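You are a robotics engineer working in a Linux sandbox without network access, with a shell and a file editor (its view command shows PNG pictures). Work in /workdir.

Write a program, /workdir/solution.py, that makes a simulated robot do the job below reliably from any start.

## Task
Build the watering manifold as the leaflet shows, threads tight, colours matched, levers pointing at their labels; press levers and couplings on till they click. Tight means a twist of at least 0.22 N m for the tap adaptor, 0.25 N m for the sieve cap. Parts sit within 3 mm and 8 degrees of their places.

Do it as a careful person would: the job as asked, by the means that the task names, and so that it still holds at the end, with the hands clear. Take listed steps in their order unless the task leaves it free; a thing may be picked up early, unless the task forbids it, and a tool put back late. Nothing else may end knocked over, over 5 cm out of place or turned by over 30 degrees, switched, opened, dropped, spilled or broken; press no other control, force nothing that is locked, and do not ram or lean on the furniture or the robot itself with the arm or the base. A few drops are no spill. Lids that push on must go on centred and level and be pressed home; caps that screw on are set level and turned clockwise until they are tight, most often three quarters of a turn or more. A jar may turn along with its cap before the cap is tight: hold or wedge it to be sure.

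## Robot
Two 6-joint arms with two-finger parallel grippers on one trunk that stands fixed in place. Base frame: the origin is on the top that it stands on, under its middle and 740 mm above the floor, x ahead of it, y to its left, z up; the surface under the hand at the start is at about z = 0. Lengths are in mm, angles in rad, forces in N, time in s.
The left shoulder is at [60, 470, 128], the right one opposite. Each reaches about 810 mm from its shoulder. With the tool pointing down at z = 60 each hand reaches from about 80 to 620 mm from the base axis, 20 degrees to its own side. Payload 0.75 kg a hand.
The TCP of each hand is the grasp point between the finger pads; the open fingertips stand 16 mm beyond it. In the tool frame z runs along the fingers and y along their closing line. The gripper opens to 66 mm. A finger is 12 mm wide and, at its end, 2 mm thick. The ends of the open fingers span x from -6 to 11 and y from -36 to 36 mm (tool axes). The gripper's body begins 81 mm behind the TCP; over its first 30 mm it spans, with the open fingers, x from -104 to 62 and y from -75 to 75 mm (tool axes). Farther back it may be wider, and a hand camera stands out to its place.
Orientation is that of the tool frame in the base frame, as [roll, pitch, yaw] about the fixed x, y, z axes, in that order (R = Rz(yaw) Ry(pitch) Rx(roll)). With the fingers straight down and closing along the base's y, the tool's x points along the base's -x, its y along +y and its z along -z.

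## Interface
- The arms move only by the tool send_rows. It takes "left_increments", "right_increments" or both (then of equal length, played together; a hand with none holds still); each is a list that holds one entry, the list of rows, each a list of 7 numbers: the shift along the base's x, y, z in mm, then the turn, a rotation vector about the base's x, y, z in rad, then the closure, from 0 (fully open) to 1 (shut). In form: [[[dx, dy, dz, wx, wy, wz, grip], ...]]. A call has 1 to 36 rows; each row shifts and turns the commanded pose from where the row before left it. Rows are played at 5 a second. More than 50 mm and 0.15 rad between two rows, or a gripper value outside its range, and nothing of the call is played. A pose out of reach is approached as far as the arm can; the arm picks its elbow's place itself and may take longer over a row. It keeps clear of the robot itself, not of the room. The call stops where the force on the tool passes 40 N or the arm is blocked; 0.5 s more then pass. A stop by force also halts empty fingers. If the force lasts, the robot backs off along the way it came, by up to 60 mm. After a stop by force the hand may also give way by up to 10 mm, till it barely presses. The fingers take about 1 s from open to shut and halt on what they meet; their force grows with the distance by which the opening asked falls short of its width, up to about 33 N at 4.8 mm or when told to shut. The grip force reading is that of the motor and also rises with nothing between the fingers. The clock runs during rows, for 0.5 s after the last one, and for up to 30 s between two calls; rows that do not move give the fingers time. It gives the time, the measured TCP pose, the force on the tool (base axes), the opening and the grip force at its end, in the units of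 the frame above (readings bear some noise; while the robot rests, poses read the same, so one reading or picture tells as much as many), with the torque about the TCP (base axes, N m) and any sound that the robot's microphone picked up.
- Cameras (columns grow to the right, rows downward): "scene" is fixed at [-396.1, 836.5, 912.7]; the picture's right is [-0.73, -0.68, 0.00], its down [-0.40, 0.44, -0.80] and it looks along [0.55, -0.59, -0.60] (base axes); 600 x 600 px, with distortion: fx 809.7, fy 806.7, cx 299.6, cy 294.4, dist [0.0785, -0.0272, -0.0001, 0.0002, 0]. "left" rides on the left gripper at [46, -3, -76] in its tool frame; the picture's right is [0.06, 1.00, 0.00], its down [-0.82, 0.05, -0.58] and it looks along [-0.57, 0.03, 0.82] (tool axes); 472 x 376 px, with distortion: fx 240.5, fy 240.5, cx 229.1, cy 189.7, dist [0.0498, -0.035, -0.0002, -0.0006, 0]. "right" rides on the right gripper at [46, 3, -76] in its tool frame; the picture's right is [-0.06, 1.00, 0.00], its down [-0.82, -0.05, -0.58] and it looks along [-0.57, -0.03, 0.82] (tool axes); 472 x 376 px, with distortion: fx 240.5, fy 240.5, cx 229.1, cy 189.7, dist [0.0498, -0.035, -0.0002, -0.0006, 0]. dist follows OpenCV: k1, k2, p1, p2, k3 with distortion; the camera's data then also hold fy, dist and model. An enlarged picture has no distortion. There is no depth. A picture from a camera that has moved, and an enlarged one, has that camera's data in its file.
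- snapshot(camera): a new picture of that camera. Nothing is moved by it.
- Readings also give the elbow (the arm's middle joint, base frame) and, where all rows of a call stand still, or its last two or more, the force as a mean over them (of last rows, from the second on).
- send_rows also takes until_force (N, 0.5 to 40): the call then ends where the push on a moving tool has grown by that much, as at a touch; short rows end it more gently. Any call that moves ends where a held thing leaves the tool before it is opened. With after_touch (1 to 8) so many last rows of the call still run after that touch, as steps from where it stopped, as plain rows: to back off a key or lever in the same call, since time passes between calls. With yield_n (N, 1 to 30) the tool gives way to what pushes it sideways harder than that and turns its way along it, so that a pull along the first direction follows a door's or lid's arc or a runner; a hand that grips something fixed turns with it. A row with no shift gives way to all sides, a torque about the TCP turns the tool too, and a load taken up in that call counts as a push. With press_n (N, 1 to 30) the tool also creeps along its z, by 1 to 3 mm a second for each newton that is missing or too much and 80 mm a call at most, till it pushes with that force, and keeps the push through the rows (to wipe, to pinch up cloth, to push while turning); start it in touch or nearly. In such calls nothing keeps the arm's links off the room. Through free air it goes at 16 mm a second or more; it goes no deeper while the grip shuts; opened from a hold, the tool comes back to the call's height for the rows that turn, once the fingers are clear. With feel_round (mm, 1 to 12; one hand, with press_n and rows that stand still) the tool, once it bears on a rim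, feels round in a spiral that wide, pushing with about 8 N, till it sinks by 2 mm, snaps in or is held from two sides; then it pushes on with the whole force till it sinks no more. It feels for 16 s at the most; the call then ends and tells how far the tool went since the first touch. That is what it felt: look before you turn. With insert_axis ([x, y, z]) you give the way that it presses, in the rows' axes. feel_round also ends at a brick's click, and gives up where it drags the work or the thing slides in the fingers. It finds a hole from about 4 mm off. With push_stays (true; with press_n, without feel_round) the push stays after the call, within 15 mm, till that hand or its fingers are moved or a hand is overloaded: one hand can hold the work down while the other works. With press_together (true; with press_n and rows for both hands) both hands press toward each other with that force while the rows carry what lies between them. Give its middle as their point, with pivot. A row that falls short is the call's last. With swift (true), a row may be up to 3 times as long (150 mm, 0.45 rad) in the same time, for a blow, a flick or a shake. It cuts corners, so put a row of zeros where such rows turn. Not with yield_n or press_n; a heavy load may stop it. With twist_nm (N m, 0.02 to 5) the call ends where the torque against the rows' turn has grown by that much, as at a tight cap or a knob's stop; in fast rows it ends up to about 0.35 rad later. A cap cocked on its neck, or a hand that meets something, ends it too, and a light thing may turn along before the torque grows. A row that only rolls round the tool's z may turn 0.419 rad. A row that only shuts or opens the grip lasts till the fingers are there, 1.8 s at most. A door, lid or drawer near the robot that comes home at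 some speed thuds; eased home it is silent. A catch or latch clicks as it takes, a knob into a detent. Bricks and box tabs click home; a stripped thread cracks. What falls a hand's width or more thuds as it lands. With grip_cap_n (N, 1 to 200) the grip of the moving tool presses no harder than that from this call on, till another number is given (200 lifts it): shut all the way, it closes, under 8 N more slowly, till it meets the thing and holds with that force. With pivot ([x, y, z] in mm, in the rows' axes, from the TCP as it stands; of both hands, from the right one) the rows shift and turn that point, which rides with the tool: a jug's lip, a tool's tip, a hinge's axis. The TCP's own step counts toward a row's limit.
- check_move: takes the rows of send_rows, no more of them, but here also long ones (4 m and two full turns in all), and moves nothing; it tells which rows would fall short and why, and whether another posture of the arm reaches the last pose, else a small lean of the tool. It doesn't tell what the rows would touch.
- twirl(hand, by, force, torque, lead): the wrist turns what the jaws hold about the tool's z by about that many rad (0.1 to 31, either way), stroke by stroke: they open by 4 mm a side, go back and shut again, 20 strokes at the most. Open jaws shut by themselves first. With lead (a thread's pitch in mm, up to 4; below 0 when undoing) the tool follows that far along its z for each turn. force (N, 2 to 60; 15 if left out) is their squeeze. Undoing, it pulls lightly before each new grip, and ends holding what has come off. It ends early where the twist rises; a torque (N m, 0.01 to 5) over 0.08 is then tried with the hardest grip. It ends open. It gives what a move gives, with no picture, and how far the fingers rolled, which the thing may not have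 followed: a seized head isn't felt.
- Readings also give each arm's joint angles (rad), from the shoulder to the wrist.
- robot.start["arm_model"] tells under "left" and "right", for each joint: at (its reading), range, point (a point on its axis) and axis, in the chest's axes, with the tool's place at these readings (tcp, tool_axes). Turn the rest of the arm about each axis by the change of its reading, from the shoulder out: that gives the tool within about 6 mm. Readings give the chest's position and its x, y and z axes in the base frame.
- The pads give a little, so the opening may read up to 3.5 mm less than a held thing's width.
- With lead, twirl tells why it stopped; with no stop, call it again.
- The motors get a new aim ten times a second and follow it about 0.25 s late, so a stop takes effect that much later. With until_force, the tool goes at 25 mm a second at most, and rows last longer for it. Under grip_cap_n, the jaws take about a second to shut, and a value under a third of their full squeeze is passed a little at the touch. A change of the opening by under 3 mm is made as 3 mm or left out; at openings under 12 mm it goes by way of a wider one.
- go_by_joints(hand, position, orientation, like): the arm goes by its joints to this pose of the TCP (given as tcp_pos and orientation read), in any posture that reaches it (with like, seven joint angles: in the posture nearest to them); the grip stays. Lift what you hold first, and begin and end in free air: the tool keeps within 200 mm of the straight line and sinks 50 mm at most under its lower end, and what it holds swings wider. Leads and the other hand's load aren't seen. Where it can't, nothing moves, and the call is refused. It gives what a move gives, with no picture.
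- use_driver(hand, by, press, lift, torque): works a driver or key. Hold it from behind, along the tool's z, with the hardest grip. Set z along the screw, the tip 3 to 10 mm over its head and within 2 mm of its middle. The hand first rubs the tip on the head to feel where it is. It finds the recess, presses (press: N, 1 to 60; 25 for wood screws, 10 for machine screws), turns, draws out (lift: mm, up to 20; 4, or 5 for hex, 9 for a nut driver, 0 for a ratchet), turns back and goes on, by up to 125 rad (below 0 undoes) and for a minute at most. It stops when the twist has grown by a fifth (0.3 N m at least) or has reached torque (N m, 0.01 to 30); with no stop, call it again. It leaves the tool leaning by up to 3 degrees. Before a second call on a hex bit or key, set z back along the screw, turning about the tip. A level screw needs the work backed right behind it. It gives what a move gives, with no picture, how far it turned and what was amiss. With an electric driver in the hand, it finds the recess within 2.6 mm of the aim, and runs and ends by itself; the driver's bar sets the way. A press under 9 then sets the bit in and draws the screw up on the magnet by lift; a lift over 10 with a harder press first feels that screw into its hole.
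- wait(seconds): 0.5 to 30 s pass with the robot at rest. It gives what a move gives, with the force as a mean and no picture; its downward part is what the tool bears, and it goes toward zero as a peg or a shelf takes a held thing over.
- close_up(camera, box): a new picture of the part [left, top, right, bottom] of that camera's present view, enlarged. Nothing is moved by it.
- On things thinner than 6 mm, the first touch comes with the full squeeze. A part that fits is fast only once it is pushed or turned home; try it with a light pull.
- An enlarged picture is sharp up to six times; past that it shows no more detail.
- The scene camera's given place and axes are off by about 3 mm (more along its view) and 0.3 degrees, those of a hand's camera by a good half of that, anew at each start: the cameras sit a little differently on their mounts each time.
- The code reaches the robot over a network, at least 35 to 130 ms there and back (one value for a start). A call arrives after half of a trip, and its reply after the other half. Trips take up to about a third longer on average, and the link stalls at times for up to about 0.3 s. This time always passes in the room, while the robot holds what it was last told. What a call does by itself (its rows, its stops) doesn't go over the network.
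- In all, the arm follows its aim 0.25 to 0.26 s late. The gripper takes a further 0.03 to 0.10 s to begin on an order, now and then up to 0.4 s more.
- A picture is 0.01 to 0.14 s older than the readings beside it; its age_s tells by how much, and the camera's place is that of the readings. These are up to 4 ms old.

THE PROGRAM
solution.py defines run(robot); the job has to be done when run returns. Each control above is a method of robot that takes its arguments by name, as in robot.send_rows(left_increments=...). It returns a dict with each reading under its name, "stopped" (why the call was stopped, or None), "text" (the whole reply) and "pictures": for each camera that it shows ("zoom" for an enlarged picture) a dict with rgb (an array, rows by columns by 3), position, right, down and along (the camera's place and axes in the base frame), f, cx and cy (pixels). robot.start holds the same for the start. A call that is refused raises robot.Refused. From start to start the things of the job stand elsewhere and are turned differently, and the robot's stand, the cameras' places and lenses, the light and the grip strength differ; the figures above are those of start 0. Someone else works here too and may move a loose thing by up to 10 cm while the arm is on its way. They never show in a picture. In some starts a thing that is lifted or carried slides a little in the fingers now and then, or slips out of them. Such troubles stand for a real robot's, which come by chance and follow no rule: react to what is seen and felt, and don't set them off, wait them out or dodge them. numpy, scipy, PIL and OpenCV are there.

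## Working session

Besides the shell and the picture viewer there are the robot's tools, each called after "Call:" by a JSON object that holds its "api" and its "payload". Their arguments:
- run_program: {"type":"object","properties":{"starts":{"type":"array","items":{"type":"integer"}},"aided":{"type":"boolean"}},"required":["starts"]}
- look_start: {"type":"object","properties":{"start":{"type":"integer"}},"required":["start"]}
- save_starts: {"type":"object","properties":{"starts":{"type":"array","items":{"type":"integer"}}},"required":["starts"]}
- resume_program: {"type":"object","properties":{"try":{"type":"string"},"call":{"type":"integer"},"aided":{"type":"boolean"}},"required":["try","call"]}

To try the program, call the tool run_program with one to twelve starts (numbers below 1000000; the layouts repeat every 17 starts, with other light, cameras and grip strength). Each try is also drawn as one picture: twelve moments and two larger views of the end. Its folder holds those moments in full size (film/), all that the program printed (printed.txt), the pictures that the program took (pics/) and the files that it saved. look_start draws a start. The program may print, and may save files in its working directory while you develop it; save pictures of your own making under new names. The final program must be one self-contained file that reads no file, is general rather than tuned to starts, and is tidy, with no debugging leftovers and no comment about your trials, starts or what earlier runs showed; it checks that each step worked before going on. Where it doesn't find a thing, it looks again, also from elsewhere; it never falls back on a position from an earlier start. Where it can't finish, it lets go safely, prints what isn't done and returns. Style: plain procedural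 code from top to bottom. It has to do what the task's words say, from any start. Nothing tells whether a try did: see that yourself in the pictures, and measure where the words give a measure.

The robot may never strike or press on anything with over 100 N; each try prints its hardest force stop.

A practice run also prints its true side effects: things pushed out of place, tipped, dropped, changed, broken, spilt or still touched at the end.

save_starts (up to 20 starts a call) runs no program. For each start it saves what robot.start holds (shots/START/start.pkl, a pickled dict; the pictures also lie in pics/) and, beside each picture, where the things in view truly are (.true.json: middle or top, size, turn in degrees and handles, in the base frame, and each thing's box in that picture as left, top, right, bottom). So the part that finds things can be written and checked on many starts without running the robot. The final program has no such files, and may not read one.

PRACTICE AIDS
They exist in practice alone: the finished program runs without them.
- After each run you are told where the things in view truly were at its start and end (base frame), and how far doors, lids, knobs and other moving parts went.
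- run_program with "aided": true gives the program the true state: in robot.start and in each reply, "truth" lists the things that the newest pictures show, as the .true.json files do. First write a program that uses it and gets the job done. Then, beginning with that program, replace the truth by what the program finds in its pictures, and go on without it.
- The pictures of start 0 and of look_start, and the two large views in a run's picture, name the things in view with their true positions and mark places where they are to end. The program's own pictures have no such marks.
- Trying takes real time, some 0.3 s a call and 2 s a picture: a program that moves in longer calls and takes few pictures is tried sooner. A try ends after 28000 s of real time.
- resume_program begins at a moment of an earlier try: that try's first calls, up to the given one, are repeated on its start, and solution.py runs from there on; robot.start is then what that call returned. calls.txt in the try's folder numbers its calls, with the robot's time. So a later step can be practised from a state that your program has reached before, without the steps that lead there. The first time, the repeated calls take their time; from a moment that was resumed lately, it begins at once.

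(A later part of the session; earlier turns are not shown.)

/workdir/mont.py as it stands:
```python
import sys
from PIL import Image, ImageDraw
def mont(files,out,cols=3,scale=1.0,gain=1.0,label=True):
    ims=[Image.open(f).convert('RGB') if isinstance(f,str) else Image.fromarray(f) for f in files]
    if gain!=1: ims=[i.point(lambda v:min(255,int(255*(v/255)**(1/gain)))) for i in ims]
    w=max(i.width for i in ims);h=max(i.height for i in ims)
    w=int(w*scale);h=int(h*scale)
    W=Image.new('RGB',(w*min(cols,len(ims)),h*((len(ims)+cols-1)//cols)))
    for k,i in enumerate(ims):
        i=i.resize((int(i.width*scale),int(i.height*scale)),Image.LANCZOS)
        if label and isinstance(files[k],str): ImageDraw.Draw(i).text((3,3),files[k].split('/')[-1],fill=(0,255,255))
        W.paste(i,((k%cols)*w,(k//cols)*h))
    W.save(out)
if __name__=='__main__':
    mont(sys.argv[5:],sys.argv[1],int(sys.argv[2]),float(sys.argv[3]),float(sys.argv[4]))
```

```bash
cd /workdir; cat runs/014_start0/say.txt | cut -c1-170 | sed 's/  */ /g' | head -75; grep -A14 CRASH runs/014_start6/say.txt | cut -c1-150
```

```text
[103 139s] prepare [] 18 ['board', 'leaflet', 'left', 'post', 'pot', 'right', 'tray'] cpu 40
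[103 139s] choose ===== sieve [377.01 409.26 -0.93] {'left': [0.0]}
[116 167s] pick left [378.02 408.13 -0.34] w 29.5 q [-0.2 0.06 2.13 -0. 0.95 1.4 ]
[118 168s] look_in_hand [ 1.12 0.01 50.2 ] [ 0.01 0. -1. ]
[120 172s] look_in_hand [ 1.94 -0.71 50.7 ] [ 0. 0.01 -1. ]
[121 172s] sight_seat [ 0.04 -0.04 0.04] 0.91
[123 174s] look_in_hand [ 1.71 -0.84 50.49] [ 0.01 0.01 -1. ]
[124 174s] sight_seat [0.02 0.03 0.18] 0.88
[133 183s] sink h 33.9 [ 2.01 176.3 85.11] off [ 1.53 -1.03] [0.2, 1.0, -0.1] 
[136 185s] look_in_hand [ 1.98 -0.85 50.46] [ 0. 0.01 -1. ]
[137 185s] sight_seat [0.08 0.14 0.18] 0.77
[139 186s] look_in_hand [ 1.6 -0.7 50.48] [ 0. 0.01 -1. ]
[140 186s] sight_seat [0. 0.11 0.29] 0.87
[149 195s] sink h 32.5 [ 0.41 178.11 83.83] off [0.29 0.64] [1.4, -1.7, 1.8] 
[152 198s] look_in_hand [ 1.77 -0.51 50.76] [ 0. 0.01 -1. ]
[153 198s] sight_seat [0.02 0.23 0.28] 0.84
[173 217s] sink h -0.9 [ 0.05 178.3 50.33] off [-0.96 0.46] [0.2, -0.8, 6.8] 
[177 220s] sight_seat [0.44 0.04 0.37] 0.84
[178 220s] inspect sieve [-0.28 0.25 -0.31] [-0.01 -0. -0.02] 0.68
[178 220s] choose ===== cap [203.79 294.66 0.46] {'left': [0.0]}
[190 233s] pick left [204.58 295.05 0.61] w 52.8 q [-0.88 -0.15 2.51 -0. 0.79 -0.86]
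[192 234s] look_in_hand [ 0.06 -0.27 22.01] [ 0. -0. -1.]
[194 238s] look_in_hand [-0.05 -0.17 21.99] [ 0.01 -0. -1. ]
[195 238s] sight_seat [0.01 0.24 0.39] 0.92
[197 239s] look_in_hand [ 0.35 -0.55 21.84] [ 0.02 0. -1. ]
[198 239s] sight_seat [0.11 0.02 0.23] 0.93
[205 246s] sink h 12.0 [ 0.22 177.6 87.27] off [-0.02 0.26] [0.8, -1.3, 0.2] 
[208 248s] look_in_hand [ 0.07 -0.38 22.09] [ 0.03 0. -1. ]
[209 248s] sight_seat [0.03 0.03 0.3 ] 0.94
[211 249s] look_in_hand [ 0.09 -0.53 21.99] [ 0.05 0. -1. ]
[212 249s] sight_seat [-0.07 -0.12 0.33] 0.96
[218 255s] sink h 4.8 [ -0.09 177.72 80.1 ] off [0.01 0.38] [0.6, -0.3, 11.9] 
[224 264s] grip_anew [ 0.75 177.82 80.6 ] 52.0
[248 287s] !! left hand out of reach, approached as far as the arm can: row 3 (row 3: joint 6 at its end (1 is at the shoulder); short by 1.0 mm and 0.052 rad)
[255 295s] grip_anew [ 0.39 179. 77.68] 52.0
[259 299s] !! left hand out of reach, approached as far as the arm can: row 3 (row 3: joint 6 at its end (1 is at the shoulder); short by 1.0 mm and 0.07 rad)
[260 301s] grip_anew [ -0.17 177.81 77.89] 52.8
[264 306s] !! left hand out of reach, approached as far as the arm can: row 3 (row 3: joint 6 at its end (1 is at the shoulder); short by 1.0 mm and 0.07 rad)
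[265 307s] grip_anew [ 0.37 177.81 78.09] 52.8
[269 311s] !! left hand out of reach, approached as far as the arm can: row 3 (row 3: joint 6 at its end (1 is at the shoulder); short by 1.0 mm and 0.07 rad)
[272 314s] !! left hand out of reach, approached as far as the arm can: row 1 (row 1: joint 6 at its end (1 is at the shoulder); short by 5.0 mm and 0.017 rad)
[275 317s] !! left hand out of reach, approached as far as the arm can: row 2 (row 2: joint 6 at its end (1 is at the shoulder); short by 5.0 mm and 0.017 rad)
[276 318s] grip_anew [ 1.12 178.73 78.09] 52.5
[280 324s] !! left hand out of reach, approached as far as the arm can: row 3 (row 3: joint 6 at its end (1 is at the shoulder); short by 1.0 mm and 0.07 rad)
[285 329s] grip_anew [ 0.78 177.29 78.27] 52.0
[289 333s] !! left hand out of reach, approached as far as the arm can: row 3 (row 3: joint 6 at its end (1 is at the shoulder); short by 1.0 mm and 0.07 rad)
[293 338s] grip_anew [ 0.62 178.04 79.35] 52.2
[297 342s] !! left hand out of reach, approached as far as the arm can: row 3 (row 3: joint 6 at its end (1 is at the shoulder); short by 1.0 mm and 0.052 rad)
[299 345s] grip_anew [ 0.39 178.11 79.83] 52.8
[303 350s] !! left hand out of reach, approached as far as the arm can: row 3 (row 3: joint 6 at its end (1 is at the shoulder); short by 1.0 mm and 0.07 rad)
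[310 357s] grip_anew [ 0.85 177.8 79.93] 52.8
[314 362s] !! left hand out of reach, approached as far as the arm can: row 3 (row 3: joint 6 at its end (1 is at the shoulder); short by 0.0 mm and 0.07 rad)
[320 368s] grip_anew [ 0.51 178.11 80.8 ] 52.2
[324 373s] !! left hand out of reach, approached as far as the arm can: row 3 (row 3: joint 6 at its end (1 is at the shoulder); short by 1.0 mm and 0.07 rad)
[328 378s] grip_anew [ 0.92 177.96 81.98] 52.0
[332 382s] !! left hand out of reach, approached as far as the arm can: row 3 (row 3: joint 6 at its end (1 is at the shoulder); short by 1.0 mm and 0.052 rad)
[339 389s] grip_anew [ 0.27 177.44 82.15] 52.5
[343 394s] !! left hand out of reach, approached as far as the arm can: row 3 (row 3: joint 6 at its end (1 is at the shoulder); short by 1.0 mm and 0.07 rad)
[350 402s] grip_anew [ 0.15 177.63 82.22] 52.8
[358 411s] !! left hand out of reach, approached as far as the arm can: row 3 (row 3: joint 6 at its end (1 is at the shoulder); short by 1.0 mm and 0.052 rad)
[365 418s] grip_anew [ 1.15 176.55 81.55] 52.5
[371 424s] !! left hand out of reach, approached as far as the arm can: row 3 (row 3: joint 6 at its end (1 is at the shoulder); short by 1.0 mm and 0.052 rad)
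[373 426s] !! left hand out of reach, approached as far as the arm can: row 2 (row 2: joint 6 at its end (1 is at the shoulder); short by 5.0 mm and 0.017 rad)
[377 430s] !! left hand out of reach, approached as far as the arm can: row 2 (row 2: joint 6 at its end (1 is at the shoulder); short by 10.0 mm and 0.017 rad)
[378 432s] grip_anew [ 1.31 178.64 81.49] 52.0
[382 436s] !! left hand out of reach, approached as far as the arm can: row 3 (row 3: joint 6 at its end (1 is at the shoulder); short by 2.0 mm and 0.07 rad)
[389 444s] grip_anew [ 0.25 177.72 81.6 ] 52.0
[396 451s] !! left hand out of reach, approached as far as the arm can: row 3 (row 3: joint 6 at its end (1 is at the shoulder); short by 1.0 mm and 0.052 rad)
[403 458s] grip_anew [ -0.09 177.61 81.81] 52.5
[407 462s] !! left hand out of reach, approached as far as the arm can: row 3 (row 3: joint 6 at its end (1 is at the shoulder); short by 2.0 mm and 0.07 rad)
[411 467s] grip_anew [ 0.45 177.96 82.18] 52.8
[419 475s] !! left hand out of reach, approached as far as the arm can: row 3 (row 3: joint 6 at its end (1 is at the shoulder); short by 1.0 mm and 0.052 rad)
[426 482s] grip_anew [ -0.33 177.66 91.12] 52.5
[430 487s] !! left hand out of reach, approached as far as the arm can: row 3 (row 3: joint 6 at its end (1 is at the shoulder); short by 2.0 mm and 0.07 rad)
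[437 495s] grip_anew [ 0.89 177.65 95.06] 52.2
[673 777s] CRASH Traceback (most recent call last):
  File "solution.py", line 1435, in run
    install(job, seats[0])
    ~~~~~~~^^^^^^^^^^^^^^^
  File "solution.py", line 1376, in install
    screw_tight(job, arm, seat, home)
    ~~~~~~~~~~~^^^^^^^^^^^^^^^^^^^^^^
  File "solution.py", line 1497, in g
    t = _tm.process_time(); r = f(*a, **k); say(name, *show(r, *a, **k), *(['cpu %.0f' % (_tm.process_time() - t)] if _tm.process_time() - t > 5 else 
                                ~^^^^^^^^^
  File "solution.py", line 1336, in screw_tight
    grip_anew(job, arm, home)
    ~~~~~~~~~^^^^^^^^^^^^^^^^
  File "solution.py", line 1497, in g
    t = _tm.process_time(); r = f(*a, **k); say(name, *show(r, *a, **k), *(['cpu %.0f' % (_tm.process_time() - t)] if _tm.process_time() - t > 5 else 
```

```bash
cd /workdir && ls && wc -l src/*.py devlog.py lib.py
```

```text
dev.py
devlog.py
e1.py
e2.py
e3.py
e4.py
g1.py
g2.pkl
g2.py
g3.py
g4.py
g5.pkl
g5.py
g6.pkl
g6.py
g7.py
gb.pkl
gp.pkl
k1.py
k2.py
k3.py
kin_dev.txt
lib.py
m1.py
m2.py
m3.py
mk.sh
mont.py
p1.py
pics
r1.py
runs
shapes_dev.py
shots
solution.py
src
start0
t.py
v
   88 src/a_head.py
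   88 src/b_shapes.py
  211 src/c_vision.py
  227 src/d_arms.py
  317 src/e_find.py
  190 src/f_handle.py
  103 src/g_plan.py
  221 src/h_build.py
   85 devlog.py
   90 lib.py
 1620 total
```

```bash
cd /workdir && cat src/a_head.py src/b_shapes.py src/d_arms.py
```

```text
"""Builds the watering manifold of the leaflet: sieve, cap, valves, adaptors, levers, couplings.

Lengths are in mm and angles in rad. A pose is a 4 x 4 matrix in the base frame. Everything is found
by fitting simple solid models to the pictures; the board also serves to calibrate the two arms.
"""
from itertools import islice, product
from types import SimpleNamespace

import cv2
import numpy as np
from scipy.optimize import least_squares
from scipy.spatial import ConvexHull
from scipy.spatial.transform import Rotation

HANDS = ("left", "right")
SIDE = {"left": 1, "right": -1}
OTHER = {"left": "right", "right": "left"}
COLOURS = ("red", "yellow", "blue", "orange")
X, Y, Z = np.eye(3)
DOWN = np.diag([-1.0, 1.0, -1.0])


# ---------------------------------------------------------------- poses

def turn(vector):
    return cv2.Rodrigues(np.asarray(vector, float))[0]


def turn_of(matrix):
    return Rotation.from_matrix(matrix[:3, :3]).as_rotvec()


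def pose(place=(0, 0, 0), axes=np.eye(3)):
    matrix = np.eye(4)
    matrix[:3, :3], matrix[:3, 3] = axes, place
    return matrix


def inverse(matrix):
    return pose(-matrix[:3, :3].T @ matrix[:3, 3], matrix[:3, :3].T)


def apply(matrix, points):
    return np.asarray(points, float) @ matrix[:3, :3].T + matrix[:3, 3]


def shifted(matrix, shift):
    return pose(matrix[:3, 3] + shift, matrix[:3, :3])


def heading(vector):
    return np.arctan2(vector[1], vector[0])


def length(vector):
    return float(np.linalg.norm(vector))


def unit(vectors):
    return vectors / np.maximum(np.linalg.norm(vectors, axis=-1, keepdims=True), 1e-9)


def wrapped(angle):
    return (angle + np.pi) % (2 * np.pi) - np.pi


def solid(colour, points):
    """A convex body: its corners, and its faces as planes."""
    points = np.array(points, float)
    planes = np.unique(ConvexHull(points).equations.round(4), axis=0)
    middle = (points.min(0) + points.max(0)) / 2
    return {"colour": colour, "points": points, "planes": planes, "middle": middle,
            "radius": np.linalg.norm(points - middle, axis=1).max()}


def turned(colour, profile, x=0.0, y=0.0, sides=40):
    """A round body about z from (height, radius) pairs."""
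    angles = np.arange(sides) * 2 * np.pi / sides
    return solid(colour, [(x + r * np.cos(a), y + r * np.sin(a), z) for z, r in profile for a in angles])


def block(colour, low, high, rounding=0.0):
    """A box, with its edges rounded."""
    low, high = np.array(low) + rounding, np.array(high) - rounding
    arc = unit(np.array([(i, j, 3 - i - j) for i in range(4) for j in range(4 - i)], float)) if rounding else np.zeros((1, 3))
    signs = [np.array((i, j, k)) for i in (-1, 1) for j in (-1, 1) for k in (-1, 1)]
    return solid(colour, np.vstack([np.where(s > 0, high, low) + rounding * s * arc for s in signs]))



# ---------------------------------------------------------------- what the things look like

# Hue range (degrees) and strength ramp of the coloured materials; brightness range of the neutral ones.
HUES = {"red": (-28, 20, 0.45, 0.65), "orange": (-67, -30, 0.55, 0.75), "yellow": (-102, -70, 0.62, 0.85),
        "blue": (110, 165, 0.25, 0.45), "green": (-170, -112, 0.12, 0.3), "brass": (-95, -50, 0.25, 0.5),
        "clay": (-50, -15, 0.5, 0.65)}
SHADES = {"white": (0.95, 9), "grey": (0.3, 2.2), "black": (0, 0.8), "plain": (0, 9)}

# The board's frame lies on the table under the middle of the four outlets, with y toward the sieve.
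OUTLET_Y = dict(zip(COLOURS, (97.5, 32.5, -32.5, -97.5)))
SOCKET_Y, STEM_X, LABEL_X = 177.5, -65.0, -105.0
PLATE_TOP, DISC_TOP, STEM_TOP, NECK_TOP, SOCKET_TOP = 14.0, 35.6, 46.0, 66.3, 83.3


def board_solids():
    solids = [block("board", (-114.8, -137.1, 2), (39, 221.7, PLATE_TOP)),
              block("green", (-19.4, -122.2, 13.2), (19.4, 201.2, 49.8), 7.5),
              block("unknown", (-19.4, -122.2, PLATE_TOP), (19.4, 201.2, 19)),
              turned("unknown", [(PLATE_TOP, 22), (21, 22)], 0, SOCKET_Y, 16),
              turned("green", [(PLATE_TOP, 21.1), (SOCKET_TOP, 22.4)], 0, SOCKET_Y),
              turned("bore", [(SOCKET_TOP, 16.2), (SOCKET_TOP + 0.05, 16.2)], 0, SOCKET_Y),
              block("unknown", (-13, 200, 18), (13, 236, 44), 7)]
    for colour, y in OUTLET_Y.items():
        stem = [(DISC_TOP, 3.3), (STEM_TOP - 1, 3.3), (STEM_TOP, 2.3)]
        solids += [block(colour, (LABEL_X - 8, y - 28, PLATE_TOP), (LABEL_X + 8, y + 28, PLATE_TOP + 0.1)),
                   turned("green", [(43, 13.4), (NECK_TOP, 13.4)], 0, y),
                   turned("bore", [(NECK_TOP, 8.43), (NECK_TOP + 0.05, 8.43)], 0, y),
                   block("green", (STEM_X, y - 9.7, 12.7), (0, y + 9.7, 33), 8.8),
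                   turned("green", [(PLATE_TOP, 13.6), (DISC_TOP, 13.6)], STEM_X, y),
                   solid("brass", [(STEM_X + i * r, y + j * r, z) for z, r in stem for i in (-1, 1) for j in (-1, 1)])]
    return solids + [turned("grey", [(PLATE_TOP, 3.85), (PLATE_TOP + 0.6, 3.85)], x, y, 16)
                     for x in (29.4, -79.8) for y in (212.3, -128.7)]


def part_solids(kind, colour):
    """A part as it sits on the manifold, with the origin in the middle of its underside."""
    if kind == "sieve":
        return [turned("black", [(0, 14.3), (1.2, 15.5), (5.3, 15.5)]), turned("mesh", [(5.3, 14.8), (40.7, 14.8)]),
                turned("black", [(40.7, 15.5), (44.8, 15.5), (46.2, 14.1)])]
    if kind == "cap":
        return [turned("black", [(0, 27.2), (24.3, 27.2), (26.7, 24.8)])]
    if kind == "valve":
        return [turned("black", [(0, 7), (0.8, 7.8), (14, 7.8)]), turned("white", [(14, 10.45), (22.1, 10.45), (23, 9.55)]),
                turned("black", [(23, 4.8), (23.2, 4.8)])]
    if kind == "adaptor":
        return [turned("grey", [(0, 18.75), (22.2, 18.75), (23, 18)]), turned("grey", [(23, 7.7), (41, 7.7), (43.1, 5.6)]),
                turned("black", [(43.1, 3.8), (43.2, 3.8)])]
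    if kind == "lever":
        return [block(colour, (-10, -10, 0), (10, 10, 16), 1.3), block(colour, (-36, -6, 0.3), (-8, 6, 16.2), 3)]
    return [turned(colour, [(0, 14.5), (0.6, 15.1), (21.5, 15.1), (22.1, 14.5)]),
            turned(colour, [(22.1, 12), (34.9, 12), (36.1, 10.8)]), turned("black", [(36.1, 5.3), (45, 5.55), (50, 4.3)])]


def finger_solids(opening):
    """The fingers as they hide things from the hand's camera, in the tool's frame."""
    sections = [(17, -7, 7.5, 3.5), (-70, -22, 26, 35)]
    return [solid("unknown", [(x, side * (opening / 2 + y), z) for z, back, front, thick in sections
                              for x in (back, front) for y in (-1, thick)]) for side in (-1, 1)]


def hand_points(opening):
    """Points all over the fingers and the gripper's body, in the tool's frame."""
    fingers = [(x * (6.5 + 0.18 * back), side * (opening / 2 + y * (2 + 0.36 * back)), 16 - back)
               for back in (0, 8, 18, 30, 45, 62, 80) for x in (-1, 0, 1) for y in (0, 1) for side in (-1, 1)]
    body = [(x, y, z) for x in np.linspace(-104, 62, 7) for y in np.linspace(-75, 75, 7) for z in (-81, -130)]
    return np.array(fingers + body + [(x, y, -200) for x in (-50, 50) for y in (-50, 50)])


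BOARD = board_solids()
LEAFLET = [solid("unknown", [(x, y, z) for x, z in ((0, 0), (148, 264), (200, 0)) for y in (-211, 211)])]
POT = [turned("unknown", [(0, 54), (137, 79)], sides=16)]
TRAY = [solid("unknown", [(i * x, j * y, z) for x, y, z in ((146, 96, 0), (156, 105, 52)) for i in (-1, 1) for j in (-1, 1)])]
POST = [turned("unknown", [(0, 58), (110, 58)], sides=16), turned("unknown", [(110, 35), (260, 35)], -35, sides=8)]
ARM_FOOT = [turned("unknown", [(0, 108), (12, 108)], -10, sides=16), turned("unknown", [(0, 70), (150, 60)], sides=16)]

# Spots by which the large things are recognised: a colour, 1 if they have it or -1 if they lack it, and the spots.
BOARD_MARKS = [("green", 1, [(0, y, 50) for y in range(-110, 160, 12)]),
               ("green", 1, [(x, y, 34) for x in (-70, -55, -40) for y in OUTLET_Y.values()]),
               *((colour, 1, [(LABEL_X, y + step, PLATE_TOP) for step in range(-24, 25, 8)]) for colour, y in OUTLET_Y.items())]
LEAFLET_MARKS = [("white", sign, [(0.49 * up, y, max(0.87 * up, 0)) for up, y in [(7 * sign, y) for y in range(-200, 201, 20)]
                                  + [(up, side * (210 - 7 * sign)) for up in range(10, 200, 20) for side in (-1, 1)]])
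                 for sign in (1, -1)]
TRAY_MARKS = [("green", sign, [(x * (150 - 9 * sign), y * (100 - 9 * sign), 50) for x in np.linspace(-1, 1, 13)
                               for y in np.linspace(-1, 1, 9) if 1 in (abs(x), abs(y))]) for sign in (1, -1)]
POT_MARKS = [("clay", 1, [(r * np.cos(a), r * np.sin(a), z) for z, r in ((15, 48), (70, 60), (130, 72))
                          for a in np.arange(12) * np.pi / 6])]


# ---------------------------------------------------------------- the arms

JOINT_AXES = (Z, Y, Y, Z, Y, Z)
LINKS = np.array([(0, 0, 0), (60, 0, 300), (0, 0, 0), (0, 0, 300), (0, 0, 0), (0, 0, 200)], float)
LOWEST = np.array([-2.6, -1.6, 0.4, -2.0, 0.35, -2.85])
HIGHEST = np.array([2.6, 1.17, 2.85, 2.0, 2.15, 2.85])
# How far each joint's aim must lead it before it moves, how far it droops, and its stiffness (N mm a rad).
FRICTION = np.array([1.5, 8.0, 5.5, 2.5, 2.0, 2.5]) * 1e-3
DROOP = np.array([0, -12, 8, 0, -15, 0]) * 1e-3
STIFFNESS = np.array([43, 265, 227, 10, 37, 10]) * 1e3


class Trouble(Exception):
    """A step did not go as it should."""


def make_arm(robot, hand):
    chest = pose(robot.start["chest position"], np.transpose(robot.start["chest axes"]))
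    arm = SimpleNamespace(hand=hand, shoulder=apply(chest, robot.start["arm_model"][hand]["point"][1]),
                          errors=np.zeros(13), slack=np.zeros(6), opening=66.0, load=None, clicked=False)
    read(arm, robot.start)
    arm.first_reading, arm.aim = arm.reading, links(arm, arm.joints + DROOP)[0]
    if length(turn_of(arm.aim[:3, :3] @ DOWN.T)) < 0.05:
        arm.aim[:3, :3] = DOWN
    return arm


def read(arm, reply):
    arm.reading = pose(reply[arm.hand + "_tcp_pos"],
                       Rotation.from_euler("xyz", reply[arm.hand + "_orientation"]).as_matrix())
    arm.joints = angles(arm, arm.reading)
    arm.width, arm.twist = reply[arm.hand + "_grip_width"], reply[arm.hand + "_moment"][2]


def links(arm, joints):
    """The tool's pose at these joint angles, and how each joint shifts the tool."""
    place, points, axes = pose(arm.shoulder), [], []
    for angle, axis, link in zip(joints, JOINT_AXES, LINKS):
        points.append(place[:3, 3])
        axes.append(place[:3, :3] @ axis)
        place = place @ pose(axes=turn(axis * angle)) @ pose(link)
    return place, np.cross(axes, place[:3, 3] - points)


def tool_pose(arm, joints=None, errors=None):
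    """Where the tool truly is: errors holds the joints' offsets, the camera's on its mount, and the height's."""
    joints, errors = arm.joints if joints is None else joints, arm.errors if errors is None else errors
    return shifted(links(arm, joints + errors[:6])[0], errors[12] * Z)


def mount(errors):
    return pose(errors[6:9], turn(errors[9:12]))


def angles(arm, tool):
    """The joint angles for a pose of the tool, with the elbow up."""
    wrist = apply(tool, -LINKS[5]) - arm.shoulder
    upper, lower, crook = length(LINKS[1]), length(LINKS[3]), np.arctan2(LINKS[1, 0], LINKS[1, 2])
    bend = np.arccos(np.clip((wrist @ wrist - upper ** 2 - lower ** 2) / (2 * upper * lower), -1, 1))
    slope = np.arctan2(length(wrist[:2]), wrist[2]) - np.arctan2(lower * np.sin(bend), upper + lower * np.cos(bend))
    rest = turn(-Y * (slope + bend)) @ turn(-Z * heading(wrist)) @ tool[:3, :3]
    return np.array([heading(wrist), slope - crook, bend + crook, heading(rest[:, 2]),
                     np.arccos(np.clip(rest[2, 2], -1, 1)), np.arctan2(rest[2, 1], -rest[2, 0])])


def joints_for(arm, tool):
    """The joint readings at which the tool truly has this pose."""
    return angles(arm, shifted(tool, -arm.errors[12] * Z)) - arm.errors[:6]


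def reachable(arm, tool, margin=0.0):
    joints = joints_for(arm, tool)
    return bool(((joints > LOWEST + margin) & (joints < HIGHEST - margin)).all())


def send(job, arm, aims, touching):
    """Leads the motors' aim through these joint angles, a row for each."""
    rows, marks, last = [], [], arm.joints + arm.slack
    droop = angles(arm, arm.aim) - last
    for aim in aims:
        here, arm.aim = arm.aim, links(arm, aim + droop)[0]
        step = np.append(arm.aim[:3, 3] - here[:3, 3], turn_of(arm.aim[:3, :3] @ here[:3, :3].T))
        count = int(max(length(step[:3]) / 48, length(step[3:]) / 0.145)) + 1
        rows += [(step / count).tolist() + [float(1 - arm.opening / 66)]] * count
        marks += list(np.linspace(last, aim, count + 1)[1:])
        last = aim
    for first in range(0, len(rows), 36):
        reply = job.robot.send_rows(**{arm.hand + "_increments": [rows[first:first + 36]]})
        read(arm, reply)
        arm.clicked |= "click" in reply["text"]
        if reply["stopped"]:
            arm.aim, arm.slack = links(arm, arm.joints + DROOP)[0], np.zeros(6)
            raise Trouble(f"the {arm.hand} arm stopped: {reply['stopped']}")
        lead = marks[min(first + 36, len(rows)) - 1] - arm.joints
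        arm.slack = lead if touching else np.clip(lead, -FRICTION, FRICTION)


def follow(job, arm, path, touching=False):
    """Moves the tool through these poses, each joint's aim leading it by what its friction takes."""
    joints, slack, aims = arm.joints, np.clip(arm.slack, -FRICTION, FRICTION), []
    for tool in path:
        change = joints_for(arm, tool) - joints
        moving = abs(change) > 6e-4
        joints, slack = joints + change * moving, np.where(moving, np.sign(change) * FRICTION, slack)
        aims.append(joints + slack)
    send(job, arm, aims, touching)


def blend(first, second, share):
    axes = turn(share * turn_of(second[:3, :3] @ first[:3, :3].T)) @ first[:3, :3]
    return pose(first[:3, 3] + share * (second[:3, 3] - first[:3, 3]), axes)


def paced(corners, pace):
    """Poses along straight legs through the corners, starting and ending gently, at most pace mm apart."""
    legs = [max(length(b[:3, 3] - a[:3, 3]) / pace, length(turn_of(b[:3, :3] @ a[:3, :3].T)) / 0.12, 1e-6)
            for a, b in zip(corners, corners[1:])]
    count = int(sum(legs) + 2.2)
    speeds = np.minimum(np.minimum(np.arange(count) + 1, count - np.arange(count)) / 3, 1) * np.ones(count)
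    places = np.interp(np.cumsum(speeds) / speeds.sum() * sum(legs), np.append(0, np.cumsum(legs)), range(len(corners)))
    starts = np.minimum(places.astype(int), len(legs) - 1)
    return [blend(corners[i], corners[i + 1], place - i) for i, place in zip(starts, places)]


def move(job, arm, goal, pace=20.0, touching=False):
    follow(job, arm, paced([tool_pose(arm), goal], pace), touching)


def settle(job, arm, goal, across=0.6, upward=1.2):
    """Brings the tool to a pose in free air, in ever smaller steps till it is there."""
    for _ in range(6):
        miss = goal[:3, 3] - tool_pose(arm)[:3, 3]
        if length(miss[:2]) < across and abs(miss[2]) < upward:
            return
        move(job, arm, goal)


def bearing(arm, tool, force):
    """The motors' aim with which the tool, held up at this pose, pushes down with this force."""
    joints = joints_for(arm, tool)
    give = links(arm, joints)[1] @ (-force * Z) / STIFFNESS
    return joints + give + np.clip(give * 4, -FRICTION, FRICTION)


def ease_off(job, arm):
    """Takes the push and the twist off what the tool touches."""
    send(job, arm, [arm.joints + arm.slack / 2, arm.joints], True)


def set_opening(job, arm, opening, touching=False):
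    arm.opening = float(np.clip(opening, 0, 66))
    send(job, arm, [arm.joints + arm.slack], touching)


def gap(points, bodies, limit=40.0):
    """How far these points keep from the bodies, (solids, pose) each; below 0 where they are inside one."""
    for solids, place in bodies:
        local = apply(inverse(place), points)
        middles, radii = np.array([part["middle"] for part in solids]), np.array([part["radius"] for part in solids])
        near = np.linalg.norm(local - middles[:, None], axis=2) < radii[:, None] + max(limit, 0)
        for number in np.flatnonzero(near.any(1)):
            planes = solids[number]["planes"]
            limit = min(limit, (local[near[number]] @ planes[:, :3].T + planes[:, 3]).max(1).min())
    return limit


def bodies_of(job, *without):
    """All that stands on the table, but for these parts and those in the hands."""
    skipped = list(without) + [arm.load for arm in job.arms.values()]
    parts = [(part.solids, part.place) for part in job.parts if not any(part is other for other in skipped)]
    return parts + list(job.fixtures.values())


def raised(arm, tool, height, way=Z):
    """The pose that lies this far along a way from the tool's, or as far as the arm's reach allows."""
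    return next((up for up in (shifted(tool, way * step) for step in np.arange(height, 0, -5)) if reachable(arm, up)), tool)


def swing(arm, start, goal, height, radius):
    """The corners of a way that rises to a height, draws in to a radius about the shoulder and swings over."""
    ends = []
    for end in (start, goal):
        out = (end[:3, 3] - arm.shoulder) * [1, 1, 0]
        rise = max(height - end[2, 3], 0)
        ends.append((raised(arm, end, rise), shifted(end, rise * Z - unit(out) * max(length(out) - radius, 0))))
    joints = [joints_for(arm, inner) for _, inner in ends]
    polar = [np.array([heading(out), length(out[:2]), out[2]]) for out in (inner[:3, 3] - arm.shoulder for _, inner in ends)]
    arc = []
    for share in np.linspace(0, 1, int(max(abs(joints[1] - joints[0]) / [0.12, 0.25, 0.25, 0.4, 0.4, 0.4])) + 2):
        angle, out, up = polar[0] + share * (polar[1] - polar[0])
        axes = tool_pose(arm, joints[0] + share * (joints[1] - joints[0]))[:3, :3]
        arc.append(pose(arm.shoulder + [out * np.cos(angle), out * np.sin(angle), up], axes))
    return [start, ends[0][0]] + arc + [ends[1][0], goal]


def travel(job, arm, goal):
    """Takes the hand, with what it holds, to a pose by the lowest and most direct way that is clear."""
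    points, bodies, start = hand_points(arm.width), bodies_of(job), tool_pose(arm)
    if arm.load:
        points = np.vstack([points] + [apply(arm.load.in_hand, part["points"][::5]) for part in arm.load.solids])
    enough = min(25, gap(apply(start, points), bodies) - 2, gap(apply(goal, points), bodies) - 2)
    best, best_gap = None, -np.inf
    for height, radius in [(h, r) for h in (110, 150, 190, 230) for r in (900, 480, 400, 320)] + [(320, 400)]:
        corners = swing(arm, start, goal, height, radius)
        if all(reachable(arm, corner, -0.1) for corner in corners[1:]):
            room = gap(np.vstack([apply(tool, points) for tool in paced(corners, 30)]), bodies, 25)
            if room > best_gap:
                best, best_gap = corners, room
            if room >= enough:
                break
    if best is None or best_gap < min(0, enough):
        raise Trouble(f"no clear way for the {arm.hand} arm")
    follow(job, arm, paced(best, 36))


def park(job, arm):
    goal = pose(arm.shoulder * [1, 1, 0] + [250, 0, 280], DOWN)
    if length(goal[:3, 3] - tool_pose(arm)[:3, 3]) > 30:
        travel(job, arm, goal)


def take_turn(job, hand):
    """The arm that is to work next, with the other one out of its way."""
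    park(job, job.arms[OTHER[hand]])
    return job.arms[hand]
```

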